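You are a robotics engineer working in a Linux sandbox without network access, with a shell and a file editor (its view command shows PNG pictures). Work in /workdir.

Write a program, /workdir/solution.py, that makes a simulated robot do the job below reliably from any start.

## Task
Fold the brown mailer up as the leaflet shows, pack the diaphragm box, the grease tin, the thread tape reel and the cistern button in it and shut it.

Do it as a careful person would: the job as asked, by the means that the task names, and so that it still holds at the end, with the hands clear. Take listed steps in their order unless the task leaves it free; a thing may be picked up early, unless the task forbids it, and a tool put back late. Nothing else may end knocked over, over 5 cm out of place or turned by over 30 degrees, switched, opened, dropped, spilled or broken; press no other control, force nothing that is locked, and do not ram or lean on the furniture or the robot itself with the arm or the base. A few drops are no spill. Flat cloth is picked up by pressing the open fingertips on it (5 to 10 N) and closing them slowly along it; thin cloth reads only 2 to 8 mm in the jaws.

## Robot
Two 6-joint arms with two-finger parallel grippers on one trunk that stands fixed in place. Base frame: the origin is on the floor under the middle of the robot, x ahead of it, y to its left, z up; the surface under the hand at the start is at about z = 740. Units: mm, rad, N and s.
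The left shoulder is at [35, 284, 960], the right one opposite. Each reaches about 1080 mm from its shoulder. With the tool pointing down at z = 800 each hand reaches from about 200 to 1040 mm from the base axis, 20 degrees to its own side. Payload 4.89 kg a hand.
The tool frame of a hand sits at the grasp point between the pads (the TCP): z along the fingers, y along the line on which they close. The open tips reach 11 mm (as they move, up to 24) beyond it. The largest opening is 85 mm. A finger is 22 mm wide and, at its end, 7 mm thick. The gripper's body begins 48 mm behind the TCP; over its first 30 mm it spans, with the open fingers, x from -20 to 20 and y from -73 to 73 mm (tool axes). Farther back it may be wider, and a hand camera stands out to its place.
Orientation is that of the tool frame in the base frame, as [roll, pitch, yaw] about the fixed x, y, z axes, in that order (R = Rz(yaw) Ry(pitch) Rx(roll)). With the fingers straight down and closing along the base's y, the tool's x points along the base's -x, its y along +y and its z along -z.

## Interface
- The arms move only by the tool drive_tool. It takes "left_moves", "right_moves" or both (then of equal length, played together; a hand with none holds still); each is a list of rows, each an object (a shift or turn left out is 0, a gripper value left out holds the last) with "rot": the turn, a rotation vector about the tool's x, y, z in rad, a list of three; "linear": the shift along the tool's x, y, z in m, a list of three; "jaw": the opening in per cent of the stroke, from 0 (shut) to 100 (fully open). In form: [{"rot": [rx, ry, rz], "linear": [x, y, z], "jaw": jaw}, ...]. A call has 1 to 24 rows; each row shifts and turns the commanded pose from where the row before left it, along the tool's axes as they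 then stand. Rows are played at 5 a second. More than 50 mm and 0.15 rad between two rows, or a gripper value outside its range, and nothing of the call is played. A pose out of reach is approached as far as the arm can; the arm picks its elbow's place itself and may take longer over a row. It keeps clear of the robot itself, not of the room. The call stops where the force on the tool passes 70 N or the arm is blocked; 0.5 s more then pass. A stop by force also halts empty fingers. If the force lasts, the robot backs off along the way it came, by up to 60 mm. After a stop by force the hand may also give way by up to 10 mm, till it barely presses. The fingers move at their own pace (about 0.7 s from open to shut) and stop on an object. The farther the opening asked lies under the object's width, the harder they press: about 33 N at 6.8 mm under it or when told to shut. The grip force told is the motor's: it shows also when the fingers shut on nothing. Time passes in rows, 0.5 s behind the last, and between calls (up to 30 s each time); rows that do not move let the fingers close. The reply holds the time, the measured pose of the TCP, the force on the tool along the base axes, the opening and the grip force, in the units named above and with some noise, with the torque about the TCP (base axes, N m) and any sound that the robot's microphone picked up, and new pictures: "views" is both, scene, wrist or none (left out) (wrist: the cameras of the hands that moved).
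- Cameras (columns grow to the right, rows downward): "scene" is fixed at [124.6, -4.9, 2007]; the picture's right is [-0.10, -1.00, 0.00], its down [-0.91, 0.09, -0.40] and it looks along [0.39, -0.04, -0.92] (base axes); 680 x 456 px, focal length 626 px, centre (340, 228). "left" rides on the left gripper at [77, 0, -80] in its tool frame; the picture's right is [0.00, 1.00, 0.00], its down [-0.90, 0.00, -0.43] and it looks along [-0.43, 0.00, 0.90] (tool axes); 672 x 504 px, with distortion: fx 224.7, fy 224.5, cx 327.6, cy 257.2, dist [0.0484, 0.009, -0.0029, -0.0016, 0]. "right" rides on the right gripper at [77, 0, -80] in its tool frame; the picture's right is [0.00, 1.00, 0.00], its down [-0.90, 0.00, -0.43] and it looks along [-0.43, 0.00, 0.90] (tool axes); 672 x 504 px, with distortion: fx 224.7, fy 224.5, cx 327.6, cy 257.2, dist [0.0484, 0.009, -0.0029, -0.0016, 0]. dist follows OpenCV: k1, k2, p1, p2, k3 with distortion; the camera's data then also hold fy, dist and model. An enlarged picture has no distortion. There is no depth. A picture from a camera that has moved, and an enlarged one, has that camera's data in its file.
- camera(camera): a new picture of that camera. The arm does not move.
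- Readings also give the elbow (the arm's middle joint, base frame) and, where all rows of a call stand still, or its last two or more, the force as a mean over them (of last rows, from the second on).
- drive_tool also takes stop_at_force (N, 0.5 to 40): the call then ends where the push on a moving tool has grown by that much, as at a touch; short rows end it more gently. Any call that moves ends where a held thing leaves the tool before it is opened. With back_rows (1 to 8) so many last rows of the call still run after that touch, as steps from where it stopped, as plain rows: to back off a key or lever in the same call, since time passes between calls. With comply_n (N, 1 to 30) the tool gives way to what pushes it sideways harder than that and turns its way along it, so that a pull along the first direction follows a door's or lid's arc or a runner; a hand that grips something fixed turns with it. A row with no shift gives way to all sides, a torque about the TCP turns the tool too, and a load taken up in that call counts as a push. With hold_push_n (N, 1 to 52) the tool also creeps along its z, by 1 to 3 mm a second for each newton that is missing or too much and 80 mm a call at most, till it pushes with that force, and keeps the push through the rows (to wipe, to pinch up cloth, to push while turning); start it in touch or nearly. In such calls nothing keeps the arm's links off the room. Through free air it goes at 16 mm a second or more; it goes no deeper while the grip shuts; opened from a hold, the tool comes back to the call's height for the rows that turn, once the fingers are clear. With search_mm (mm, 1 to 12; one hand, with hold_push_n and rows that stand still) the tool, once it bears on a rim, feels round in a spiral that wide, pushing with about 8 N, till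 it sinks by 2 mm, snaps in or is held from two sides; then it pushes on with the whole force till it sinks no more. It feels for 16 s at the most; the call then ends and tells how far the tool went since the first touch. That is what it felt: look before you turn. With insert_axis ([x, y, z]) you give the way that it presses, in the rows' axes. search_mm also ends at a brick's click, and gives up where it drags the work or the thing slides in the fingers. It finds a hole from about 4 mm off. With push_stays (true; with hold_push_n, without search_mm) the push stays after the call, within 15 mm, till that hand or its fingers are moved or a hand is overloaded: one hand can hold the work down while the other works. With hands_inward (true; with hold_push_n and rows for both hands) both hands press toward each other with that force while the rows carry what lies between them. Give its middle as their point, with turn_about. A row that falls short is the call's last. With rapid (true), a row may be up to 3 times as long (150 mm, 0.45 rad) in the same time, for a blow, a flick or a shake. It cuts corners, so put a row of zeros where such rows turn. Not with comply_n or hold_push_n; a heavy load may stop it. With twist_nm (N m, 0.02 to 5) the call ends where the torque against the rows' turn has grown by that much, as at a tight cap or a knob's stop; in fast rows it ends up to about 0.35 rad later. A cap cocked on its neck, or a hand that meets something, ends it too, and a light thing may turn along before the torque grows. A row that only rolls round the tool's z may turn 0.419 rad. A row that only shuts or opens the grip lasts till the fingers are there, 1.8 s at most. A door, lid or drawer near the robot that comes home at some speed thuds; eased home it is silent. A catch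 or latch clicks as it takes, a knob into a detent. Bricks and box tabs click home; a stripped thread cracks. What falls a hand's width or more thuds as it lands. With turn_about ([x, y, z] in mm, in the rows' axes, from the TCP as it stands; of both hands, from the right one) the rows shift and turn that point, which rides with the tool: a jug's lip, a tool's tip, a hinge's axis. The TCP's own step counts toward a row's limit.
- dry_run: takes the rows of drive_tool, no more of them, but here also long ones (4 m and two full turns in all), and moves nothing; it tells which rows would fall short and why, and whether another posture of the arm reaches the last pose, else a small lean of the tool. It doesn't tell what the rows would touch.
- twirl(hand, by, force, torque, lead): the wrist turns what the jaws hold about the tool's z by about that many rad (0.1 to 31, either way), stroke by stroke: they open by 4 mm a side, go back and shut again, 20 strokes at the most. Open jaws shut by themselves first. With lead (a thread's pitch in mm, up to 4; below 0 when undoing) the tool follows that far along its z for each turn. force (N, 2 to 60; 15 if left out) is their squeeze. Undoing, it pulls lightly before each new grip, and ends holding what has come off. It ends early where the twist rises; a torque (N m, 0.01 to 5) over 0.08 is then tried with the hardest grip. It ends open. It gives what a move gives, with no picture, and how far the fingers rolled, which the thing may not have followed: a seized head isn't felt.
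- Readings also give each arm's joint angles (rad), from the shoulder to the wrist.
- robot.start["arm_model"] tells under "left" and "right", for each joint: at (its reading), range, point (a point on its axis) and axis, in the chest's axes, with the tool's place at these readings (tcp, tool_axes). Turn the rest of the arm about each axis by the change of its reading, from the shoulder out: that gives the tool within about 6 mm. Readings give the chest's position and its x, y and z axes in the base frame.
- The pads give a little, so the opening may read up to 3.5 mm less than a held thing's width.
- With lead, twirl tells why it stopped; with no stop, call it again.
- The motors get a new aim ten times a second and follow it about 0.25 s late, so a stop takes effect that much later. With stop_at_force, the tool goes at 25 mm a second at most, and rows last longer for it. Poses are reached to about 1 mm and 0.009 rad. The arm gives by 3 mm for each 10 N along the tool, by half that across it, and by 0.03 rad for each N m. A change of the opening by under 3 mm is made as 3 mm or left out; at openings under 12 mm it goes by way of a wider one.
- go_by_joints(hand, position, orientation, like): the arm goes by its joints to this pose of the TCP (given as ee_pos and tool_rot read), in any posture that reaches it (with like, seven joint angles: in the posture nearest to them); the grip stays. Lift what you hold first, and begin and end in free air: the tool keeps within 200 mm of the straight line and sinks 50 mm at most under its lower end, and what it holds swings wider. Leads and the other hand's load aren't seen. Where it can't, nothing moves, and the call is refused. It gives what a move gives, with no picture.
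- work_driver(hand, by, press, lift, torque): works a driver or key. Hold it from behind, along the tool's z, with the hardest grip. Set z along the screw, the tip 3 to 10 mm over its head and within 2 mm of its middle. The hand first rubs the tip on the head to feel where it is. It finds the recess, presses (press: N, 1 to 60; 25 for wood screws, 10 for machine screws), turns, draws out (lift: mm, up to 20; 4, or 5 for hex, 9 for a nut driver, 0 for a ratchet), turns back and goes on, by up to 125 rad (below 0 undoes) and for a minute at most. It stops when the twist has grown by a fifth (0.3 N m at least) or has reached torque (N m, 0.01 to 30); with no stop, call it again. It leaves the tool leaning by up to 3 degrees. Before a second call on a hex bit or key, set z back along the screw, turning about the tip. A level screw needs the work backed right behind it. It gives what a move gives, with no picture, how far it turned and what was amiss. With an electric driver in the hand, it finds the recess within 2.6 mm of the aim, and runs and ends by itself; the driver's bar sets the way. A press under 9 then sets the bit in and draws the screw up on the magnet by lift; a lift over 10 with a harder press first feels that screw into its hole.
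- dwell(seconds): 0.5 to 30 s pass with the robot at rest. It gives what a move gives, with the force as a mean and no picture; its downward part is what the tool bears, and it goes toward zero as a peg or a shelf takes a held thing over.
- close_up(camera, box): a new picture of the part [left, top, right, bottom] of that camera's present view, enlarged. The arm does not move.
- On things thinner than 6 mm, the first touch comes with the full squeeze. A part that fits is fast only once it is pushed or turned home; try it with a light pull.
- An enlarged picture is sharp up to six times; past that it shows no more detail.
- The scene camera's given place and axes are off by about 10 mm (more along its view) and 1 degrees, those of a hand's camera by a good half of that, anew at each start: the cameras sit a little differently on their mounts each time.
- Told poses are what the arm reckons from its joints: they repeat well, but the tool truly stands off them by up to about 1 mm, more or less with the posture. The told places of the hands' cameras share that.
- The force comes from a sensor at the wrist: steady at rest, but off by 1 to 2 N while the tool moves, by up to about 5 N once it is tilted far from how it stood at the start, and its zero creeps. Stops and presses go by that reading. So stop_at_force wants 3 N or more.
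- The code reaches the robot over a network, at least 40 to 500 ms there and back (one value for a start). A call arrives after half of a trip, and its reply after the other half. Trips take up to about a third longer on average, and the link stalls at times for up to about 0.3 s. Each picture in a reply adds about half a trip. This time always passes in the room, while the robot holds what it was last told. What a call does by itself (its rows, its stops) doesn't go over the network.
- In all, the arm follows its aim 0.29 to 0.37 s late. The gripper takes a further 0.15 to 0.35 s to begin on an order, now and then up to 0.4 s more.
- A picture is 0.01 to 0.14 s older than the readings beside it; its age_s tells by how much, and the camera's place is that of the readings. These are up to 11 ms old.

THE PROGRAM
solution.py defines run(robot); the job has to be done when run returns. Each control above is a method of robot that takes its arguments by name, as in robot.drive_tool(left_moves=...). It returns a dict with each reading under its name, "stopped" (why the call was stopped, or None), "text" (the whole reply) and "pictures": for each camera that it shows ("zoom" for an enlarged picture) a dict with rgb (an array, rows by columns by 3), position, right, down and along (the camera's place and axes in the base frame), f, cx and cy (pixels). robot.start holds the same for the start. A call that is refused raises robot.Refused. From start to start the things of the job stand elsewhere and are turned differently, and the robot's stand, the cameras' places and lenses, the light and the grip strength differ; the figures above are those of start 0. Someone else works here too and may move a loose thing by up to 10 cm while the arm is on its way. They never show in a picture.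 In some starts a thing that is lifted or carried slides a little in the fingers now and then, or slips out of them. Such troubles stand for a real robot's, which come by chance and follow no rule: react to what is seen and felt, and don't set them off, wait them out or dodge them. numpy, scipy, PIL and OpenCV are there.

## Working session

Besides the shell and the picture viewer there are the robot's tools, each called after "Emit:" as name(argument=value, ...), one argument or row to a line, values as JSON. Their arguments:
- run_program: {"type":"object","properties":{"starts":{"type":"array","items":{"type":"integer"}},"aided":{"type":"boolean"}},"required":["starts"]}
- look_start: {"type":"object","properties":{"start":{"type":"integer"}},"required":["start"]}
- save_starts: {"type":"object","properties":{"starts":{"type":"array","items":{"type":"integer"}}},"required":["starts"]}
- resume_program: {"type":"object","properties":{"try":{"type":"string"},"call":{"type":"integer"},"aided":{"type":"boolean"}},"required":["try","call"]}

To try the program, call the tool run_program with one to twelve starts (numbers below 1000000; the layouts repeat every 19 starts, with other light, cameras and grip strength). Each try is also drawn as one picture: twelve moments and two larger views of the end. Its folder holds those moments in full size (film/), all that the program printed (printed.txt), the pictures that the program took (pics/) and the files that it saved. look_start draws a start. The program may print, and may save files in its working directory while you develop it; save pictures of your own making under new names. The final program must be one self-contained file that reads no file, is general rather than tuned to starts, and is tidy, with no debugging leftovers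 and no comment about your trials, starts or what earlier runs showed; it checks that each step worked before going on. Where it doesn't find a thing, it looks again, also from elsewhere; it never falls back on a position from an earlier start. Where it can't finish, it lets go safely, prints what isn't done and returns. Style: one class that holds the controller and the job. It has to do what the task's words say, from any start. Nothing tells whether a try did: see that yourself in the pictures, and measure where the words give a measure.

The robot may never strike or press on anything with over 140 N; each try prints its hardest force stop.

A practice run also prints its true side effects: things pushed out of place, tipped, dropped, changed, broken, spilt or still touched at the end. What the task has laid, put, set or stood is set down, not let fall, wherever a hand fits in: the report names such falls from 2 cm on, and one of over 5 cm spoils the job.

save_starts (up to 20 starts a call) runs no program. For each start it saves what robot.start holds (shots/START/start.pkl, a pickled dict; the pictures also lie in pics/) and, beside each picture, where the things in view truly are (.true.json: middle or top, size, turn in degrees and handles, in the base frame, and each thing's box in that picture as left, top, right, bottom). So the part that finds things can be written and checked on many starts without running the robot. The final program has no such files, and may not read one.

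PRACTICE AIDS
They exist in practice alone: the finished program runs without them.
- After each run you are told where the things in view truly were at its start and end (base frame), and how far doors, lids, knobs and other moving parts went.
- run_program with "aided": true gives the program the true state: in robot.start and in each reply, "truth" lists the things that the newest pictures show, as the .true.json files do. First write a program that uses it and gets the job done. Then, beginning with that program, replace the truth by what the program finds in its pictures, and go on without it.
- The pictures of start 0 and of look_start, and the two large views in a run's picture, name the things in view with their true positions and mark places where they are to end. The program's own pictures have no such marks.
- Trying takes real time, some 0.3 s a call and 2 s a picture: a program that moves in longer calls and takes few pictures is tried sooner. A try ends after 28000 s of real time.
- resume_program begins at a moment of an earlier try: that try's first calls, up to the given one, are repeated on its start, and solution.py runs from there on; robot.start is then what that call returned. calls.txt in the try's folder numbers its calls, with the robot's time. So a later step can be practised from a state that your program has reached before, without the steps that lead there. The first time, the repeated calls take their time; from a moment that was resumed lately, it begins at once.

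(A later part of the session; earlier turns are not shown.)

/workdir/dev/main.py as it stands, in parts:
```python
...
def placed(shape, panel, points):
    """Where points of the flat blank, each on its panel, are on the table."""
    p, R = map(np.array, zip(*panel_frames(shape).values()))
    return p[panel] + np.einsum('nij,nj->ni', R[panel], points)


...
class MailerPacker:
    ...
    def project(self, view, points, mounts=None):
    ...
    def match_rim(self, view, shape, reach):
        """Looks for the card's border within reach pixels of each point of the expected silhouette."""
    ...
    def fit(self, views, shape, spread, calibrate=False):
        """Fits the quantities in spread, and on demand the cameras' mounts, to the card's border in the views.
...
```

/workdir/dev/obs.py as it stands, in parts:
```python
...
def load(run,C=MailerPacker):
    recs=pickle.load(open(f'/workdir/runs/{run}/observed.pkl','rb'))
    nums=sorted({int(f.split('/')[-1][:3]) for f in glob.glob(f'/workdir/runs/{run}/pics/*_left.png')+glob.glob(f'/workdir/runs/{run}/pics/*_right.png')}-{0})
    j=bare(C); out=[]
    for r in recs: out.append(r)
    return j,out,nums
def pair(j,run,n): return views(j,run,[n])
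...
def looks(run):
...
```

Emit:
run_program(
  starts=[19,20,22,25,26,27,29,32],
  aided=true,
)

```text
start 19: the program ran to its end; ended at 679 s after 373 calls; force stops 0; side effects: none; picture: runs/044_start19/film.png
truly, at the start (base frame, mm): brown mailer middle [535.0, 37.0, 741.0], turned -104.0 degrees; diaphragm box middle [437.0, 273.0, 749.0], turned 145.0 degrees; brown mailer inside top [539.0, 36.0, 743.0], turned -104.0 degrees; grease tin middle [745.0, 180.0, 749.0], turned -62.0 degrees; thread tape reel middle [576.0, -262.0, 748.0], turned -103.0 degrees; cistern button middle [686.0, -256.0, 749.0], turned -88.0 degrees; brown mailer left wall top middle [570.0, 177.0, 741.0], turned to 0.0 degrees (shut 90.0, open 0.0); brown mailer left front ear middle [485.0, 167.0, 741.0], turned to -0.0 degrees (shut 90.0, open 0.0); brown mailer left inner wall middle [576.0, 203.0, 741.0], turned to 0.0 degrees (shut 90.0, open 0.0); brown mailer left outer wall middle [563.0, 151.0, 741.0], turned to 0.0 degrees (shut 90.0, open 0.0); brown mailer right lid wing middle [667.0, -99.0, 741.0], turned to 0.0 degrees (shut 90.0, open 0.0); brown mailer right back ear middle [584.0, -93.0, 741.0], turned to 0.0 degrees (shut 90.0, open 0.0); brown mailer right inner wall middle [493.0, -130.0, 741.0], turned to 0.0 degrees (shut 90.0, open 0.0); brown mailer left back ear middle [639.0, 129.0, 741.0], turned to 0.0 degrees (shut 90.0, open 0.0); brown mailer right wall top middle [500.0, -104.0, 741.0], turned to 0.0 degrees (shut 90.0, open 0.0); brown mailer front wall middle [457.0, 56.0, 741.0], turned to 0.0 degrees (shut 90.0, open 0.0)
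truly, at the end (base frame, mm): brown mailer middle [462.0, 53.0, 741.0], turned -92.0 degrees; brown mailer inside top [466.0, 53.0, 743.0], turned -92.0 degrees; brown mailer right wall top middle [460.0, -37.0, 790.0], turned to 90.4 degrees (shut 90.0, open 0.0); brown mailer left wall top middle [465.0, 143.0, 789.0], turned to 91.7 degrees (shut 90.0, open 0.0); brown mailer right outer wall middle [460.0, -41.0, 766.0], turned to 89.4 degrees (shut 90.0, open 0.0); brown mailer left outer wall middle [465.0, 146.0, 766.0], turned to 89.4 degrees (shut 90.0, open 0.0); brown mailer right lid wing middle [459.0, -28.0, 772.0], turned to 93.0 degrees (shut 90.0, open 0.0); brown mailer left lid wing middle [463.0, 131.0, 773.0], turned to 103.0 degrees (shut 90.0, open 0.0); brown mailer right inner wall middle [460.0, -34.0, 766.0], turned to 88.8 degrees (shut 90.0, open 0.0); brown mailer left inner wall middle [465.0, 139.0, 766.0], turned to 87.4 degrees (shut 90.0, open 0.0); brown mailer lid middle [463.0, 53.0, 789.0], turned to 88.8 degrees (shut 90.0, open 0.0); brown mailer tuck flap middle [408.0, 54.0, 769.0], turned to 90.7 degrees (shut 90.0, open 0.0); brown mailer front wall middle [405.0, 54.0, 765.0], turned to 89.1 degrees (shut 90.0, open 0.0); brown mailer back wall middle [518.0, 51.0, 766.0], turned to 91.4 degrees (shut 90.0, open 0.0)
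truly, parts that move: brown mailer left wall top turns from 90 (shut) to 0 (open) degrees: 0 at the start, -0.5 to 97.7 on the way, 91.7 at the end; brown mailer left front ear turns from 90 (shut) to 0 (open) degrees: -0 at the start, -78.9 to 160.3 on the way, 89.5 at the end; brown mailer left inner wall turns from 90 (shut) to 0 (open) degrees: 0 at the start, 0 to 109.2 on the way, 87.4 at the end; brown mailer left outer wall turns from 90 (shut) to 0 (open) degrees: 0 at the start, 0 to 90.5 on the way, 89.4 at the end; brown mailer right lid wing turns from 90 (shut) to 0 (open) degrees: 0 at the start, -35.4 to 172 on the way, 93 at the end; brown mailer right back ear turns from 90 (shut) to 0 (open) degrees: 0 at the start, -78.4 to 158.4 on the way, 89.5 at the end; brown mailer right inner wall turns from 90 (shut) to 0 (open) degrees: 0 at the start, 0 to 110 on the way, 88.8 at the end; brown mailer left back ear turns from 90 (shut) to 0 (open) degrees: 0 at the start, -78.4 to 156.9 on the way, 89.5 at the end
The mailer is folded, packed and shut.

start 20: the program ran to its end; ended at 923 s after 442 calls; force stops 1, the hardest at 70 N; side effects: none; picture: runs/044_start20/film.png
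truly, at the start (base frame, mm): brown mailer middle [685.0, -229.0, 741.0], turned -106.0 degrees; diaphragm box middle [701.0, 196.0, 749.0], turned 27.0 degrees; brown mailer inside top [689.0, -230.0, 743.0], turned -106.0 degrees; grease tin middle [916.0, -53.0, 749.0], turned -158.0 degrees; thread tape reel middle [690.0, -480.0, 748.0], turned -83.0 degrees; cistern button middle [772.0, -492.0, 749.0], turned 54.0 degrees; brown mailer left inner wall middle [731.0, -63.0, 741.0], turned to 0.0 degrees (shut 90.0, open 0.0); brown mailer left front ear middle [640.0, -97.0, 741.0], turned to -0.0 degrees (shut 90.0, open 0.0); brown mailer left wall top middle [724.0, -89.0, 741.0], turned to 0.0 degrees (shut 90.0, open 0.0); brown mailer left outer wall middle [717.0, -116.0, 741.0], turned to -0.0 degrees (shut 90.0, open 0.0); brown mailer right front ear middle [578.0, -317.0, 741.0], turned to -0.0 degrees (shut 90.0, open 0.0); brown mailer left back ear middle [792.0, -140.0, 741.0], turned to 0.0 degrees (shut 90.0, open 0.0); brown mailer right inner wall middle [638.0, -394.0, 741.0], turned to 0.0 degrees (shut 90.0, open 0.0); brown mailer right wall top middle [646.0, -368.0, 741.0], turned to 0.0 degrees (shut 90.0, open 0.0); brown mailer right outer wall middle [653.0, -342.0, 741.0], turned to -0.0 degrees (shut 90.0, open 0.0); brown mailer front wall middle [608.0, -207.0, 741.0], turned to 0.0 degrees (shut 90.0, open 0.0)
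truly, at the end (base frame, mm): brown mailer middle [662.0, 44.0, 741.0], turned -91.0 degrees; brown mailer right wall top middle [661.0, -46.0, 789.0], turned to 91.7 degrees (shut 90.0, open 0.0); brown mailer left wall top middle [664.0, 135.0, 790.0], turned to 90.1 degrees (shut 90.0, open 0.0); brown mailer right outer wall middle [660.0, -49.0, 766.0], turned to 89.4 degrees (shut 90.0, open 0.0); brown mailer right lid wing middle [659.0, -36.0, 773.0], turned to 94.8 degrees (shut 90.0, open 0.0); brown mailer left outer wall middle [664.0, 138.0, 766.0], turned to 89.4 degrees (shut 90.0, open 0.0); brown mailer right inner wall middle [661.0, -42.0, 766.0], turned to 87.5 degrees (shut 90.0, open 0.0); brown mailer left lid wing middle [662.0, 123.0, 773.0], turned to 103.1 degrees (shut 90.0, open 0.0); brown mailer left inner wall middle [664.0, 131.0, 766.0], turned to 89.1 degrees (shut 90.0, open 0.0); brown mailer lid middle [663.0, 44.0, 790.0], turned to 87.9 degrees (shut 90.0, open 0.0); brown mailer tuck flap middle [608.0, 45.0, 770.0], turned to 91.6 degrees (shut 90.0, open 0.0); brown mailer front wall middle [605.0, 46.0, 765.0], turned to 89.1 degrees (shut 90.0, open 0.0); brown mailer back wall middle [718.0, 43.0, 766.0], turned to 91.4 degrees (shut 90.0, open 0.0)
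truly, parts that move: brown mailer left inner wall turns from 90 (shut) to 0 (open) degrees: 0 at the start, 0 to 112.2 on the way, 89.1 at the end; brown mailer left front ear turns from 90 (shut) to 0 (open) degrees: -0 at the start, -78.8 to 161.3 on the way, 89.5 at the end; brown mailer left wall top turns from 90 (shut) to 0 (open) degrees: 0 at the start, -0.6 to 97.9 on the way, 90.1 at the end; brown mailer left outer wall turns from 90 (shut) to 0 (open) degrees: -0 at the start, -0.1 to 90.6 on the way, 89.4 at the end; brown mailer right front ear turns from 90 (shut) to 0 (open) degrees: -0 at the start, -78.8 to 161.9 on the way, 89.5 at the end; brown mailer left back ear turns from 90 (shut) to 0 (open) degrees: 0 at the start, -77.8 to 157.3 on the way, 89.5 at the end; brown mailer right inner wall turns from 90 (shut) to 0 (open) degrees: 0 at the start, 0 to 110.2 on the way, 87.5 at the end; brown mailer right wall top turns from 90 (shut) to 0 (open) degrees: 0 at the start, 0 to 97.2 on the way, 91.7 at the end
Rolling the left side: stopped in row 1 (right hand): the force on the tool passed its limit at 70 N (the readings are from after the stop); the commanded pose is now the measured one
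The mailer is folded, packed and shut.

start 22: the program ran to its end; ended at 781 s after 392 calls; force stops 0; side effects: none; picture: runs/044_start22/film.png
truly, at the start (base frame, mm): brown mailer middle [759.0, 26.0, 741.0], turned -12.0 degrees; diaphragm box middle [674.0, 349.0, 749.0], turned 34.0 degrees; brown mailer inside top [760.0, 29.0, 743.0], turned -12.0 degrees; grease tin middle [535.0, 202.0, 749.0], turned 34.0 degrees; thread tape reel middle [602.0, -330.0, 748.0], turned 131.0 degrees; cistern button middle [882.0, -295.0, 749.0], turned 41.0 degrees; brown mailer left lid wing middle [695.0, 204.0, 741.0], turned to 0.0 degrees (shut 90.0, open 0.0); brown mailer tuck flap middle [808.0, 255.0, 741.0], turned to 0.0 degrees (shut 90.0, open 0.0); brown mailer left back ear middle [664.0, 127.0, 741.0], turned to 0.0 degrees (shut 90.0, open 0.0); brown mailer lid middle [792.0, 182.0, 741.0], turned to -0.0 degrees (shut 90.0, open 0.0); brown mailer back wall middle [776.0, 104.0, 741.0], turned to -0.0 degrees (shut 90.0, open 0.0); brown mailer left inner wall middle [591.0, 61.0, 741.0], turned to 0.0 degrees (shut 90.0, open 0.0); brown mailer left wall top middle [618.0, 55.0, 741.0], turned to 0.0 degrees (shut 90.0, open 0.0); brown mailer left outer wall middle [644.0, 50.0, 741.0], turned to -0.0 degrees (shut 90.0, open 0.0); brown mailer right lid wing middle [890.0, 163.0, 741.0], turned to 0.0 degrees (shut 90.0, open 0.0); brown mailer front wall middle [743.0, -53.0, 741.0], turned to 0.0 degrees (shut 90.0, open 0.0)
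truly, at the end (base frame, mm): brown mailer middle [561.0, 48.0, 741.0], turned -90.0 degrees; brown mailer right wall top middle [561.0, -42.0, 790.0], turned to 90.1 degrees (shut 90.0, open 0.0); brown mailer left wall top middle [561.0, 138.0, 789.0], turned to 91.0 degrees (shut 90.0, open 0.0); brown mailer right outer wall middle [561.0, -46.0, 766.0], turned to 89.4 degrees (shut 90.0, open 0.0); brown mailer right lid wing middle [559.0, -33.0, 772.0], turned to 94.3 degrees (shut 90.0, open 0.0); brown mailer left outer wall middle [561.0, 141.0, 766.0], turned to 89.4 degrees (shut 90.0, open 0.0); brown mailer right inner wall middle [561.0, -38.0, 766.0], turned to 89.0 degrees (shut 90.0, open 0.0); brown mailer left lid wing middle [559.0, 126.0, 773.0], turned to 103.1 degrees (shut 90.0, open 0.0); brown mailer left inner wall middle [561.0, 134.0, 766.0], turned to 88.2 degrees (shut 90.0, open 0.0); brown mailer lid middle [561.0, 48.0, 789.0], turned to 88.6 degrees (shut 90.0, open 0.0); brown mailer tuck flap middle [507.0, 48.0, 769.0], turned to 90.9 degrees (shut 90.0, open 0.0); brown mailer front wall middle [504.0, 48.0, 765.0], turned to 89.0 degrees (shut 90.0, open 0.0); brown mailer back wall middle [617.0, 48.0, 766.0], turned to 91.5 degrees (shut 90.0, open 0.0)
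truly, parts that move: brown mailer left lid wing turns from 90 (shut) to 0 (open) degrees: 0 at the start, -35.3 to 172 on the way, 103.1 at the end; brown mailer tuck flap turns from 90 (shut) to 0 (open) degrees: 0 at the start, 0 to 109 on the way, 90.9 at the end; brown mailer left back ear turns from 90 (shut) to 0 (open) degrees: 0 at the start, -78.4 to 157.9 on the way, 89.5 at the end; brown mailer lid turns from 90 (shut) to 0 (open) degrees: -0 at the start, -0.8 to 88.6 on the way, 88.6 at the end; brown mailer back wall turns from 90 (shut) to 0 (open) degrees: -0 at the start, -0.1 to 162.2 on the way, 91.5 at the end; brown mailer left inner wall turns from 90 (shut) to 0 (open) degrees: 0 at the start, 0 to 110.1 on the way, 88.2 at the end; brown mailer left wall top turns from 90 (shut) to 0 (open) degrees: 0 at the start, -0.6 to 98 on the way, 91 at the end; brown mailer left outer wall turns from 90 (shut) to 0 (open) degrees: -0 at the start, -0.1 to 90.5 on the way, 89.4 at the end
The mailer is folded, packed and shut.

start 25: the program ran to its end; ended at 875 s after 397 calls; force stops 0; side effects: none; picture: runs/044_start25/film.png
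truly, at the start (base frame, mm): brown mailer middle [659.0, 110.0, 741.0], turned -76.0 degrees; diaphragm box middle [833.0, 322.0, 749.0], turned -34.0 degrees; brown mailer inside top [663.0, 111.0, 743.0], turned -76.0 degrees; grease tin middle [541.0, 469.0, 749.0], turned -89.0 degrees; thread tape reel middle [588.0, -285.0, 748.0], turned -179.0 degrees; cistern button middle [568.0, -124.0, 749.0], turned 110.0 degrees; brown mailer left inner wall middle [617.0, 277.0, 741.0], turned to 0.0 degrees (shut 90.0, open 0.0); brown mailer left wall top middle [623.0, 251.0, 741.0], turned to 0.0 degrees (shut 90.0, open 0.0); brown mailer left outer wall middle [630.0, 224.0, 741.0], turned to -0.0 degrees (shut 90.0, open 0.0); brown mailer left back ear middle [708.0, 241.0, 741.0], turned to 0.0 degrees (shut 90.0, open 0.0); brown mailer left front ear middle [554.0, 202.0, 741.0], turned to -0.0 degrees (shut 90.0, open 0.0); brown mailer left lid wing middle [791.0, 246.0, 741.0], turned to 0.0 degrees (shut 90.0, open 0.0); brown mailer back wall middle [737.0, 130.0, 741.0], turned to -0.0 degrees (shut 90.0, open 0.0); brown mailer right front ear middle [610.0, -20.0, 741.0], turned to -0.0 degrees (shut 90.0, open 0.0); brown mailer right inner wall middle [701.0, -56.0, 741.0], turned to 0.0 degrees (shut 90.0, open 0.0); brown mailer lid middle [813.0, 149.0, 741.0], turned to -0.0 degrees (shut 90.0, open 0.0)
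truly, at the end (base frame, mm): brown mailer middle [566.0, 72.0, 741.0], turned -91.0 degrees; brown mailer right wall top middle [564.0, -18.0, 790.0], turned to 89.8 degrees (shut 90.0, open 0.0); brown mailer left wall top middle [568.0, 162.0, 790.0], turned to 90.4 degrees (shut 90.0, open 0.0); brown mailer right outer wall middle [564.0, -21.0, 766.0], turned to 89.4 degrees (shut 90.0, open 0.0); brown mailer right lid wing middle [563.0, -8.0, 772.0], turned to 95.8 degrees (shut 90.0, open 0.0); brown mailer left outer wall middle [568.0, 166.0, 766.0], turned to 89.4 degrees (shut 90.0, open 0.0); brown mailer right inner wall middle [564.0, -14.0, 766.0], turned to 89.4 degrees (shut 90.0, open 0.0); brown mailer left lid wing middle [566.0, 150.0, 772.0], turned to 103.2 degrees (shut 90.0, open 0.0); brown mailer left inner wall middle [568.0, 159.0, 766.0], turned to 88.8 degrees (shut 90.0, open 0.0); brown mailer lid middle [566.0, 72.0, 789.0], turned to 88.9 degrees (shut 90.0, open 0.0); brown mailer tuck flap middle [512.0, 73.0, 768.0], turned to 90.6 degrees (shut 90.0, open 0.0); brown mailer front wall middle [509.0, 73.0, 765.0], turned to 89.0 degrees (shut 90.0, open 0.0); brown mailer back wall middle [622.0, 71.0, 766.0], turned to 91.5 degrees (shut 90.0, open 0.0)
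truly, parts that move: brown mailer left inner wall turns from 90 (shut) to 0 (open) degrees: 0 at the start, 0 to 109.5 on the way, 88.8 at the end; brown mailer left wall top turns from 90 (shut) to 0 (open) degrees: 0 at the start, -0.6 to 96.9 on the way, 90.4 at the end; brown mailer left outer wall turns from 90 (shut) to 0 (open) degrees: -0 at the start, -0.1 to 90.6 on the way, 89.4 at the end; brown mailer left back ear turns from 90 (shut) to 0 (open) degrees: 0 at the start, -77.8 to 158.1 on the way, 89.5 at the end; brown mailer left front ear turns from 90 (shut) to 0 (open) degrees: -0 at the start, -78.9 to 159.4 on the way, 89.5 at the end; brown mailer left lid wing turns from 90 (shut) to 0 (open) degrees: 0 at the start, -35.1 to 172 on the way, 103.2 at the end; brown mailer back wall turns from 90 (shut) to 0 (open) degrees: -0 at the start, -0.3 to 162.1 on the way, 91.5 at the end; brown mailer right front ear turns from 90 (shut) to 0 (open) degrees: -0 at the start, -78.9 to 160.2 on the way, 89.5 at the end
The mailer is folded, packed and shut.

start 26: the program ran to its end; ended at 793 s after 374 calls; force stops 0; side effects: none; picture: runs/044_start26/film.png
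truly, at the start (base frame, mm): brown mailer middle [725.0, 99.0, 741.0], turned -115.0 degrees; diaphragm box middle [891.0, 319.0, 749.0], turned -107.0 degrees; brown mailer inside top [729.0, 98.0, 743.0], turned -115.0 degrees; grease tin middle [655.0, 376.0, 749.0], turned -29.0 degrees; thread tape reel middle [688.0, -238.0, 748.0], turned 136.0 degrees; cistern button middle [563.0, -119.0, 749.0], turned -100.0 degrees; brown mailer left front ear middle [701.0, 236.0, 741.0], turned to -0.0 degrees (shut 90.0, open 0.0); brown mailer left inner wall middle [797.0, 255.0, 741.0], turned to 0.0 degrees (shut 90.0, open 0.0); brown mailer left wall top middle [786.0, 231.0, 741.0], turned to 0.0 degrees (shut 90.0, open 0.0); brown mailer left outer wall middle [775.0, 206.0, 741.0], turned to -0.0 degrees (shut 90.0, open 0.0); brown mailer front wall middle [652.0, 133.0, 741.0], turned to 0.0 degrees (shut 90.0, open 0.0); brown mailer right inner wall middle [652.0, -56.0, 741.0], turned to 0.0 degrees (shut 90.0, open 0.0); brown mailer right wall top middle [664.0, -32.0, 741.0], turned to 0.0 degrees (shut 90.0, open 0.0); brown mailer right outer wall middle [675.0, -7.0, 741.0], turned to -0.0 degrees (shut 90.0, open 0.0); brown mailer right front ear middle [605.0, 29.0, 741.0], turned to -0.0 degrees (shut 90.0, open 0.0); brown mailer right back ear middle [748.0, -38.0, 741.0], turned to 0.0 degrees (shut 90.0, open 0.0)
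truly, at the end (base frame, mm): brown mailer right wall top middle [609.0, -34.0, 790.0], turned to 90.4 degrees (shut 90.0, open 0.0); brown mailer left wall top middle [616.0, 147.0, 790.0], turned to 90.5 degrees (shut 90.0, open 0.0); brown mailer right outer wall middle [609.0, -37.0, 766.0], turned to 89.4 degrees (shut 90.0, open 0.0); brown mailer right lid wing middle [608.0, -24.0, 772.0], turned to 95.0 degrees (shut 90.0, open 0.0); brown mailer left outer wall middle [616.0, 150.0, 766.0], turned to 89.4 degrees (shut 90.0, open 0.0); brown mailer right inner wall middle [610.0, -30.0, 766.0], turned to 88.8 degrees (shut 90.0, open 0.0); brown mailer left lid wing middle [614.0, 135.0, 773.0], turned to 103.2 degrees (shut 90.0, open 0.0); brown mailer left inner wall middle [616.0, 143.0, 766.0], turned to 88.6 degrees (shut 90.0, open 0.0); brown mailer lid middle [613.0, 56.0, 790.0], turned to 88.5 degrees (shut 90.0, open 0.0); brown mailer tuck flap middle [559.0, 58.0, 769.0], turned to 91.0 degrees (shut 90.0, open 0.0); brown mailer front wall middle [556.0, 59.0, 765.0], turned to 89.0 degrees (shut 90.0, open 0.0); brown mailer back wall middle [669.0, 54.0, 766.0], turned to 91.5 degrees (shut 90.0, open 0.0)
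truly, parts that move: brown mailer left front ear turns from 90 (shut) to 0 (open) degrees: -0 at the start, -78.9 to 159.7 on the way, 89.5 at the end; brown mailer left inner wall turns from 90 (shut) to 0 (open) degrees: 0 at the start, 0 to 110.7 on the way, 88.6 at the end; brown mailer left wall top turns from 90 (shut) to 0 (open) degrees: 0 at the start, -0.5 to 97.6 on the way, 90.5 at the end; brown mailer left outer wall turns from 90 (shut) to 0 (open) degrees: -0 at the start, -0 to 90.5 on the way, 89.4 at the end; brown mailer front wall turns from 90 (shut) to 0 (open) degrees: 0 at the start, -3.2 to 161.1 on the way, 89 at the end; brown mailer right inner wall turns from 90 (shut) to 0 (open) degrees: 0 at the start, 0 to 109.6 on the way, 88.8 at the end; brown mailer right wall top turns from 90 (shut) to 0 (open) degrees: 0 at the start, 0 to 96.9 on the way, 90.4 at the end; brown mailer right outer wall turns from 90 (shut) to 0 (open) degrees: -0 at the start, -0 to 90.6 on the way, 89.4 at the end
The mailer is folded, packed and shut.

start 27: the program ran to its end; ended at 895 s after 465 calls; force stops 1, the hardest at 70 N; side effects: none; picture: runs/044_start27/film.png
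truly, at the start (base frame, mm): brown mailer middle [778.0, -122.0, 741.0], turned 77.0 degrees; diaphragm box middle [996.0, 332.0, 749.0], turned -126.0 degrees; brown mailer inside top [774.0, -121.0, 743.0], turned 77.0 degrees; grease tin middle [792.0, 180.0, 749.0], turned 65.0 degrees; thread tape reel middle [644.0, -346.0, 748.0], turned 117.0 degrees; cistern button middle [813.0, -383.0, 749.0], turned 97.0 degrees; brown mailer left back ear middle [675.0, -216.0, 741.0], turned to 0.0 degrees (shut 90.0, open 0.0); brown mailer left inner wall middle [740.0, -289.0, 741.0], turned to 0.0 degrees (shut 90.0, open 0.0); brown mailer left lid wing middle [599.0, -183.0, 741.0], turned to 0.0 degrees (shut 90.0, open 0.0); brown mailer left wall top middle [746.0, -263.0, 741.0], turned to 0.0 degrees (shut 90.0, open 0.0); brown mailer right lid wing middle [643.0, 11.0, 741.0], turned to 0.0 degrees (shut 90.0, open 0.0); brown mailer left outer wall middle [752.0, -237.0, 741.0], turned to -0.0 degrees (shut 90.0, open 0.0); brown mailer right back ear middle [726.0, 7.0, 741.0], turned to 0.0 degrees (shut 90.0, open 0.0); brown mailer left front ear middle [830.0, -251.0, 741.0], turned to -0.0 degrees (shut 90.0, open 0.0); brown mailer right inner wall middle [816.0, 45.0, 741.0], turned to 0.0 degrees (shut 90.0, open 0.0); brown mailer lid middle [623.0, -86.0, 741.0], turned to -0.0 degrees (shut 90.0, open 0.0)
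truly, at the end (base frame, mm): brown mailer right wall top middle [659.0, -40.0, 790.0], turned to 89.8 degrees (shut 90.0, open 0.0); brown mailer left wall top middle [663.0, 141.0, 790.0], turned to 90.5 degrees (shut 90.0, open 0.0); brown mailer right outer wall middle [659.0, -43.0, 766.0], turned to 89.4 degrees (shut 90.0, open 0.0); brown mailer left outer wall middle [663.0, 144.0, 766.0], turned to 89.4 degrees (shut 90.0, open 0.0); brown mailer right lid wing middle [658.0, -30.0, 771.0], turned to 95.2 degrees (shut 90.0, open 0.0); brown mailer right inner wall middle [660.0, -36.0, 766.0], turned to 89.4 degrees (shut 90.0, open 0.0); brown mailer left lid wing middle [662.0, 129.0, 772.0], turned to 103.1 degrees (shut 90.0, open 0.0); brown mailer left inner wall middle [663.0, 137.0, 766.0], turned to 88.7 degrees (shut 90.0, open 0.0); brown mailer lid middle [662.0, 51.0, 788.0], turned to 89.6 degrees (shut 90.0, open 0.0); brown mailer tuck flap middle [607.0, 52.0, 767.0], turned to 89.9 degrees (shut 90.0, open 0.0); brown mailer front wall middle [604.0, 52.0, 765.0], turned to 89.0 degrees (shut 90.0, open 0.0); brown mailer back wall middle [717.0, 50.0, 766.0], turned to 91.5 degrees (shut 90.0, open 0.0)
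truly, parts that move: brown mailer left back ear turns from 90 (shut) to 0 (open) degrees: 0 at the start, -77.5 to 156.8 on the way, 89.5 at the end; brown mailer left inner wall turns from 90 (shut) to 0 (open) degrees: 0 at the start, 0 to 110.4 on the way, 88.7 at the end; brown mailer left lid wing turns from 90 (shut) to 0 (open) degrees: 0 at the start, -35.5 to 172 on the way, 103.1 at the end; brown mailer left wall top turns from 90 (shut) to 0 (open) degrees: 0 at the start, -0.9 to 97.9 on the way, 90.5 at the end; brown mailer right lid wing turns from 90 (shut) to 0 (open) degrees: 0 at the start, -35.5 to 172 on the way, 95.2 at the end; brown mailer left outer wall turns from 90 (shut) to 0 (open) degrees: -0 at the start, -1.6 to 90.6 on the way, 89.4 at the end; brown mailer right back ear turns from 90 (shut) to 0 (open) degrees: 0 at the start, -77.5 to 156.1 on the way, 89.5 at the end; brown mailer left front ear turns from 90 (shut) to 0 (open) degrees: -0 at the start, -77.9 to 160.4 on the way, 89.5 at the end
Rolling the left side: stopped in row 1 (right hand): the force on the tool passed its limit at 70 N (the readings are from after the stop); the commanded pose is now the measured one
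The mailer is folded, packed and shut.

start 29: the program ran to its end; ended at 976 s after 428 calls; force stops 1, the hardest at 70 N; side effects: none; picture: runs/044_start29/film.png
truly, at the start (base frame, mm): brown mailer middle [763.0, 157.0, 741.0], turned 75.0 degrees; diaphragm box middle [764.0, 400.0, 749.0], turned -170.0 degrees; brown mailer inside top [760.0, 158.0, 743.0], turned 75.0 degrees; grease tin middle [657.0, 478.0, 749.0], turned -129.0 degrees; thread tape reel middle [571.0, -207.0, 748.0], turned 131.0 degrees; cistern button middle [787.0, -137.0, 749.0], turned 175.0 degrees; brown mailer right lid wing middle [634.0, 295.0, 741.0], turned to 0.0 degrees (shut 90.0, open 0.0); brown mailer right back ear middle [717.0, 289.0, 741.0], turned to 0.0 degrees (shut 90.0, open 0.0); brown mailer tuck flap middle [537.0, 219.0, 741.0], turned to -0.0 degrees (shut 90.0, open 0.0); brown mailer lid middle [610.0, 199.0, 741.0], turned to -0.0 degrees (shut 90.0, open 0.0); brown mailer right inner wall middle [809.0, 323.0, 741.0], turned to 0.0 degrees (shut 90.0, open 0.0); brown mailer right wall top middle [801.0, 297.0, 741.0], turned to 0.0 degrees (shut 90.0, open 0.0); brown mailer left back ear middle [657.0, 68.0, 741.0], turned to 0.0 degrees (shut 90.0, open 0.0); brown mailer left inner wall middle [718.0, -8.0, 741.0], turned to 0.0 degrees (shut 90.0, open 0.0); brown mailer left lid wing middle [582.0, 104.0, 741.0], turned to 0.0 degrees (shut 90.0, open 0.0); brown mailer right outer wall middle [794.0, 271.0, 741.0], turned to -0.0 degrees (shut 90.0, open 0.0)
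truly, at the end (base frame, mm): brown mailer middle [616.0, 42.0, 741.0], turned -91.0 degrees; brown mailer right wall top middle [613.0, -48.0, 789.0], turned to 91.3 degrees (shut 90.0, open 0.0); brown mailer left wall top middle [618.0, 132.0, 789.0], turned to 91.7 degrees (shut 90.0, open 0.0); brown mailer right outer wall middle [613.0, -52.0, 766.0], turned to 89.4 degrees (shut 90.0, open 0.0); brown mailer left outer wall middle [618.0, 135.0, 766.0], turned to 89.4 degrees (shut 90.0, open 0.0); brown mailer right lid wing middle [612.0, -38.0, 773.0], turned to 97.4 degrees (shut 90.0, open 0.0); brown mailer left lid wing middle [616.0, 120.0, 773.0], turned to 103.2 degrees (shut 90.0, open 0.0); brown mailer right inner wall middle [614.0, -44.0, 766.0], turned to 87.8 degrees (shut 90.0, open 0.0); brown mailer left inner wall middle [618.0, 128.0, 766.0], turned to 87.4 degrees (shut 90.0, open 0.0); brown mailer lid middle [616.0, 42.0, 790.0], turned to 88.2 degrees (shut 90.0, open 0.0); brown mailer tuck flap middle [562.0, 43.0, 770.0], turned to 91.3 degrees (shut 90.0, open 0.0); brown mailer front wall middle [559.0, 43.0, 765.0], turned to 89.2 degrees (shut 90.0, open 0.0); brown mailer back wall middle [671.0, 41.0, 766.0], turned to 91.3 degrees (shut 90.0, open 0.0)
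truly, parts that move: brown mailer right lid wing turns from 90 (shut) to 0 (open) degrees: 0 at the start, -35.3 to 172 on the way, 97.4 at the end; brown mailer right back ear turns from 90 (shut) to 0 (open) degrees: 0 at the start, -77.3 to 158.4 on the way, 89.5 at the end; brown mailer tuck flap turns from 90 (shut) to 0 (open) degrees: -0 at the start, -0 to 106 on the way, 91.3 at the end; brown mailer lid turns from 90 (shut) to 0 (open) degrees: -0 at the start, -1 to 88.2 on the way, 88.2 at the end; brown mailer right inner wall turns from 90 (shut) to 0 (open) degrees: 0 at the start, 0 to 108.8 on the way, 87.8 at the end; brown mailer right wall top turns from 90 (shut) to 0 (open) degrees: 0 at the start, -0.1 to 97.4 on the way, 91.3 at the end; brown mailer left back ear turns from 90 (shut) to 0 (open) degrees: 0 at the start, -77.3 to 161.5 on the way, 89.5 at the end; brown mailer left inner wall turns from 90 (shut) to 0 (open) degrees: 0 at the start, 0 to 110.1 on the way, 87.4 at the end
Rolling the left side: stopped in row 1 (right hand): the force on the tool passed its limit at 70 N (the readings are from after the stop); the commanded pose is now the measured one
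The mailer is folded, packed and shut.

start 32: the program ran to its end; ended at 295 s after 106 calls; force stops 0; side effects: none; picture: runs/044_start32/film.png
truly, at the start (base frame, mm): brown mailer middle [744.0, 148.0, 741.0], turned 90.0 degrees; diaphragm box middle [572.0, 350.0, 749.0], turned 135.0 degrees; brown mailer inside top [740.0, 148.0, 743.0], turned 90.0 degrees; grease tin middle [652.0, 369.0, 749.0], turned -75.0 degrees; thread tape reel middle [592.0, -140.0, 748.0], turned -53.0 degrees; cistern button middle [607.0, -253.0, 749.0], turned 26.0 degrees; brown mailer left inner wall middle [744.0, -24.0, 741.0], turned to 0.0 degrees (shut 90.0, open 0.0); brown mailer left wall top middle [744.0, 3.0, 741.0], turned to 0.0 degrees (shut 90.0, open 0.0); brown mailer left back ear middle [665.0, 34.0, 741.0], turned to 0.0 degrees (shut 90.0, open 0.0); brown mailer left outer wall middle [744.0, 31.0, 741.0], turned to -0.0 degrees (shut 90.0, open 0.0); brown mailer left lid wing middle [583.0, 49.0, 741.0], turned to 0.0 degrees (shut 90.0, open 0.0); brown mailer right lid wing middle [583.0, 247.0, 741.0], turned to 0.0 degrees (shut 90.0, open 0.0); brown mailer right back ear middle [665.0, 263.0, 741.0], turned to 0.0 degrees (shut 90.0, open 0.0); brown mailer left front ear middle [824.0, 34.0, 741.0], turned to -0.0 degrees (shut 90.0, open 0.0); brown mailer lid middle [585.0, 148.0, 741.0], turned to -0.0 degrees (shut 90.0, open 0.0); brown mailer tuck flap middle [510.0, 149.0, 741.0], turned to 0.0 degrees (shut 90.0, open 0.0)
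truly, at the end (base frame, mm): brown mailer middle [662.0, -37.0, 742.0], turned 9.0 degrees; diaphragm box middle [572.0, 350.0, 749.0], turned 135.0 degrees; brown mailer inside top [661.0, -33.0, 743.0], turned 9.0 degrees; grease tin middle [649.0, 419.0, 749.0], turned -75.0 degrees; thread tape reel middle [708.0, -241.0, 748.0], turned -67.0 degrees; cistern button middle [607.0, -253.0, 749.0], turned 26.0 degrees; brown mailer front wall middle [674.0, -117.0, 742.0], turned to 0.2 degrees (shut 90.0, open 0.0); brown mailer tuck flap middle [625.0, 195.0, 742.0], turned to 0.0 degrees (shut 90.0, open 0.0); brown mailer right lid wing middle [735.0, 137.0, 742.0], turned to 0.1 degrees (shut 90.0, open 0.0); brown mailer lid middle [637.0, 120.0, 742.0], turned to -0.0 degrees (shut 90.0, open 0.0); brown mailer right front ear middle [787.0, -98.0, 742.0], turned to 0.2 degrees (shut 90.0, open 0.0); brown mailer left front ear middle [561.0, -133.0, 742.0], turned to 0.2 degrees (shut 90.0, open 0.0); brown mailer right outer wall middle [778.0, -19.0, 742.0], turned to -0.0 degrees (shut 90.0, open 0.0); brown mailer left outer wall middle [546.0, -56.0, 742.0], turned to 0.2 degrees (shut 90.0, open 0.0); brown mailer left lid wing middle [539.0, 107.0, 742.0], turned to 0.1 degrees (shut 90.0, open 0.0); brown mailer right wall top middle [805.0, -15.0, 742.0], turned to 0.2 degrees (shut 90.0, open 0.0)
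truly, parts that move: brown mailer left inner wall turns from 90 (shut) to 0 (open) degrees: 0 at the start, -0.3 to 0 on the way, -0.3 at the end; brown mailer left wall top turns from 90 (shut) to 0 (open) degrees: 0 at the start, -0.2 to 0 on the way, -0.2 at the end; brown mailer left back ear turns from 90 (shut) to 0 (open) degrees: 0 at the start, 0 to 0.2 on the way, 0.2 at the end; brown mailer left outer wall turns from 90 (shut) to 0 (open) degrees: -0 at the start, -0 to 0.2 on the way, 0.2 at the end; brown mailer left lid wing turns from 90 (shut) to 0 (open) degrees: 0 at the start, 0 to 0.1 on the way, 0.1 at the end; brown mailer right lid wing turns from 90 (shut) to 0 (open) degrees: 0 at the start, 0 to 0.1 on the way, 0.1 at the end; brown mailer right back ear turns from 90 (shut) to 0 (open) degrees: 0 at the start, 0 to 0.1 on the way, 0 at the end; brown mailer left front ear turns from 90 (shut) to 0 (open) degrees: -0 at the start, -0 to 0.2 on the way, 0.2 at the end
Stopped: the blank could not be brought to the table's edge. Not done: bring the blank to the table's edge; raise the front and back wall; turn the ears in; roll the side walls over; pack the diaphragm box; pack the grease tin; pack the thread tape reel; pack the cistern button; fold the wings and the flap; shut the lid
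```

```bash
cd /workdir; cut -c1-170 runs/044_start32/log.txt; for s in 19 20 22 25 26 27 29; do echo == $s; grep "OVERRIDE\|REALIGN\|FAILED\|ERROR\|NOT SEEN\|find" runs/044_start$s/log.txt | cut -c1-110; done
```

```text
22 survey edge 471.0 L4 q=0.94 (-148,274.4,-180.0) err -0.3,1.4,0.0
22 park grease tin
31     spot grea L5 0.93 [-369  182    0] err [-0.  1.  0.] 
50     down grea [0.1 0.4 1.1]
53     spot grea L6 0.93 [-420  179    0] err [-1.  1.  0.] 
53 park thread tape reel
59     spot thre L7 0.94 [138 124   0] err [-1.  3.  0.] 
79     down thre [-0.4 -0.5  1.5]
82     spot thre L8 0.94 [240 240   0] err [-0.  3.  0.] 
86   observe L9 q=0.99 (-148,274.8,-180.0) err -0.1,1.8,0.0
86 turn_blank
86     shove [-150  -65] to [-50 150] 88
112   observe L11 q=0.99 (14,267.2,135.5) err -0.2,1.2,-0.5
112 turn_blank
112     shove [-150  -65] to [-50 150] 87
139   observe L13 q=0.98 (37,193.0,99.1) err 0.2,2.0,0.1
139 turn_blank
139     shove [150 -65] to [-50 150] 30
157   observe L15 q=0.98 (37,192.4,99.0) err -0.0,1.4,-0.0
157 turn_blank
157     shove [150 -65] to [-50 150] 30
169   observe L17 q=0.98 (37,192.4,99.0) err 0.3,1.4,-0.0
169 turn_blank
169     shove [150 -65] to [-50 150] 30
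183   observe L19 q=0.98 (37,192.5,99.0) err 0.2,1.5,0.0
183 turn_blank
183     shove [150 -65] to [-50 150] 30
196   observe L21 q=0.98 (37,192.4,99.0) err 0.3,1.4,-0.0
196 turn_blank
196     shove [150 -65] to [-50 150] 30
210   observe L23 q=0.98 (37,192.4,99.0) err 0.4,1.4,-0.0
210 turn_blank
210     shove [150 -65] to [-50 150] 30
225   observe L25 q=0.98 (37,192.5,99.0) err 0.2,1.5,-0.0
225 turn_blank
225     shove [150 -65] to [-50 150] 30
238   observe L27 q=0.98 (37,192.5,99.0) err 0.2,1.5,0.0
238 turn_blank
238     shove [150 -65] to [-50 150] 30
252   observe L29 q=0.98 (37,192.4,99.0) err 0.2,1.4,-0.0
252 turn_blank
252     shove [150 -65] to [-50 150] 30
268   observe L31 q=0.98 (37,192.5,99.0) err 0.2,1.5,-0.0
268 turn_blank
268     shove [150 -65] to [-50 150] 30
281   observe L33 q=0.98 (37,192.4,99.0) err 0.2,1.4,-0.0
281 turn_blank
281     shove [150 -65] to [-50 150] 30
294   observe L35 q=0.98 (37,192.4,99.0) err 0.3,1.4,-0.0
294 WITHDRAW
== 19
== 20
126    REALIGN right 2.7 0.6
528 ERROR in roll_side stopped in row 1 (right hand): the force on the tool passed its limit at 70 N (the read
544    REALIGN right 3.2 0.3
545     OVERRIDE LL LT
== 22
== 25
610     OVERRIDE y
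== 26
541     spot diap L24 0.39 NOT SEEN err None 
541 find diaphragm box
793     OVERRIDE x
== 27
539 ERROR in roll_side stopped in row 1 (right hand): the force on the tool passed its limit at 70 N (the read
554    REALIGN right 3.6 1.0
556     OVERRIDE LL LT
659     spot diap L36 0.00 NOT SEEN err None 
659 find diaphragm box
== 29
621 ERROR in roll_side stopped in row 1 (right hand): the force on the tool passed its limit at 70 N (the read
639    REALIGN right 4.3 0.4
640     OVERRIDE LL LT
```

```bash
cd /workdir; grep -v "spot\|down\|held thing" runs/044_start20/log.txt | cut -c1-175 | awk '/fold_back_wall/{p=1} /stow/{p=0} p' | sed 's/LFE=90 LBE=90[^ ]* //; s/RFE=90 RBE=90[^ ]* //'; tail -3 runs/044_start20/log.txt | cut -c1-200
```

```text
184 fold_back_wall 0
201     press l 21 19N z=-4.6 clicks 0
218     press l 44 41N z=-13.2 clicks 0
227     press r 33 26N z=6.8 clicks 0
256   observe L20 q=0.97 (-46,57.8,1.2) err -1.1,0.3,0.2 back=99 LBE=-43/-43 RBE=-43/-43 RWn=13/14
256 ease_lid_back 0
264     press l 21 24N z=-3.5 clicks 0
280 [wing] (-45,58,741) 1 0 BW=86 LBE=-43 RBE=-43 | -1,-2,18 -1,1,-0
291   observe L21 q=0.96 (-46,57.8,1.1) err -1.0,0.3,0.1 back=87 LBE=-43/-43 RBE=-43/-43 RWn=-14/-13
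291 fold_front_wall 0
297     press l 40 36N z=-11.6 clicks 0
307     press r 30 15N z=7.1 clicks 0
332   observe L22 q=0.98 (-46,60.3,2.6) err -0.8,-0.2,-0.4 front=97 back=87 LFE=-45 LBE=-43/-43 RFE=-45 RBE=-43/-43 RWn=-14/-13
332 fold_ears 1
337     press l 28 25N z=-6.2 clicks 0
373   observe L23 q=0.98 (-46,60.6,2.6) err -0.8,0.1,-0.4 front=91 back=87 LFE=-46 LBE=-43/-43 RWn=-14/-13
373 fold_ears -1
380     press r 28 28N z=-8.1 clicks 0
418   observe L24 q=0.98 (-46,60.7,2.6) err -1.1,-0.8,-0.4 front=90 back=86 RWn=-14/-13
418 slide_tray 16
437   observe L25 q=0.98 (-46,16.5,-0.1) err -1.1,0.0,-0.1 front=91 back=86 RWn=-14/-13
437 roll_side 1 0
443     press l 33 33N z=-8.7 clicks 0
453 [lifted] (-46,18,741) 0 0 BW=85 FW=90 LBE=89 LFE=92 RBE=92 RFE=92 RIW=12 ROW=91 RWT=49 | 2,-5,33 2,2,1
467 [seated] (-44,18,741) 0 0 BW=86 FW=90 LBE=89 LFE=92 RBE=90 RFE=90 RIW=100 ROW=90 RWT=79 | 4,-3,32 -0,-1,-1
473    TEXT heard: click, click
475     press r 32 28N z=37.4 clicks 2
488   observe L26 q=0.99 (-46,17.7,0.1) err -1.5,0.2,0.1 front=91 back=89 RWn=-14/-13 RW=90/89 RT=90/91 RL=90/88
488 roll_side -1 0
494     press r 33 30N z=-9.3 clicks 0
512 [wing] (-45,20,741) 0 0 BW=91 FW=90 LFE=92 RBE=90 RFE=90 RIW=88 RLWn=-13 ROW=89 RWT=91 | 1,-1,-1 -2,-3,30
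523 [lifted] (-45,20,741) 0 0 BW=91 LBE=90 LFE=92 LIW=12 LOW=91 LWT=48 RBE=90 RIW=88 ROW=89 RWT=91 | -2,-1,1 -2,-3,30
528    TEXT stopped in row 1 (right hand): the force on the tool passed its limit at 70 N (the readings are from after the stop)
528 ERROR in roll_side stopped in row 1 (right hand): the force on the tool passed its limit at 70 N (the readings are from after the stop); the commanded pose is now the me
528 WITHDRAW
544    REALIGN right 3.2 0.3
545   observe L27 q=0.97 (-51,19.4,-0.3) err -1.7,-0.1,-0.3 front=92 back=91 LWn=-11/-12 LW=51/50 LT=32/52 LL=55/33 RWn=-14/-13 RW=90 RT=90/9
545     OVERRIDE LL LT
545 roll_side -1 1
551     press r 33 31N z=-8.6 clicks 0
555 [lifted] (-49,20,741) 0 0 LBE=89 LFE=89 LIW=33 LLWn=-12 LOW=79 LWT=55 RBE=90 RIW=87 ROW=89 RWT=92 | -1,-1,2 -4,-8,31
570    TEXT heard: click, click
584 [seated] (-47,18,741) 2 0 BW=91 FW=90 LFE=89 LIW=58 LLWn=-12 LWT=54 RBE=90 RIW=87 ROW=89 RWT=92 | -0,-0,-0 5,-8,34
591     press l 32 28N z=37.8 clicks 2
604   observe L28 q=0.97 (-48,18.8,2.3) err -0.9,0.3,0.3 front=91 back=90 LWn=-11/-12 LW=52 LT=43/51 LL=63/58 RWn=-13/-13 RW=91/89 RT=90/92 R
604 roll_side -1 2
610     press r 33 30N z=-8.0 clicks 2
613 [lifted] (-47,20,741) 2 0 BW=90 LBE=90 LFE=92 LIW=58 LOW=75 LWT=52 RBE=90 RIW=87 ROW=89 RWT=92 | -0,-2,-0 -5,-7,30
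626    TEXT heard: click, click
629 [seated] (-47,20,741) 2 0 BW=90 FW=90 LFE=90 LIW=98 LOW=90 LWT=81 RBE=90 RIW=87 ROW=89 RWT=92 | -0,-0,-1 -5,-5,30
637     press l 32 30N z=38.2 clicks 4
650   observe L29 q=0.97 (-46,19.6,2.5) err -1.0,0.1,0.5 front=91 back=91 LWn=-11/-12 LW=90 LT=90/90 LL=90 RWn=-13/-13 RW=90/89 RT=90/92 RL=9
650 slide_tray 90
670   observe L30 q=0.96 (-46,90.9,0.1) err -1.2,0.4,0.1 front=91 back=91 LWn=-12/-12 LW=90/89 LT=90/90 LL=90 RWn=-13/-13 RW=90/89 RT=90/92 R
874 tuck_lid_in 0
883     press l 23 21N z=38.7 clicks 4
922   observe L45 q=0.97 (-45,92.9,-1.2) err -1.3,0.4,-0.2 front=91 back=92 lid=86 flap=90 LFE=90 LBE=90/90 LWn=101/103 LW=90/89 LT=90/90 LL=90/89 RFE=90 RBE=90/90 RWn=98/95 RW=91/89 RT=90/92 RL=90/88
```

```bash
cd /workdir/dev; python3 - <<'EOF'
from obs import *
run='044_start32'; j,R,_=load(run); N=looks(run); r=[r for r in R if r['look']==15][0]; j.mounts=r['mounts']
ims=[]
for L in (10,12,16):
    V=pair(j,run,N[L-1]); r=[r for r in R if r['look']==L-1][0]
    s,q=j.fit(V,r['after'],dict(x=10,y=10,yaw=5)); print(L,round(q,2),[round(s[k]-r['after'][k],1) for k in('x','y','yaw')],[len(j.match_rim(v,s,3)['found']) for v in V])
    if L!=12:
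      for v in V:
        a=np.uint8(np.clip(v['rgb'][...,::-1],0,255)).copy(); m=j.match_rim(v,r['after'],3)
        for p,f in zip(j.project(v,placed(r['after'],m['panel'],m['point'])),m['found']): cv2.circle(a,tuple(np.int32(p)),2,(0,255,0) if f else (0,0,255),-1)
        ims.append(a)
cv2.imwrite('/tmp/a.png',cv2.resize(np.vstack([np.hstack(ims[:2]),np.hstack(ims[2:])]),None,fx=.85,fy=.85))
EOF
```

```text
10 0.97 [np.float64(-0.7), np.float64(-0.2), np.float64(0.0)] [67, 72]
12 0.85 [np.float64(-1.2), np.float64(-0.5), np.float64(0.1)] [67, 74]
16 0.63 [np.float64(-4.9), np.float64(-1.0), np.float64(0.2)] [74, 71]
```

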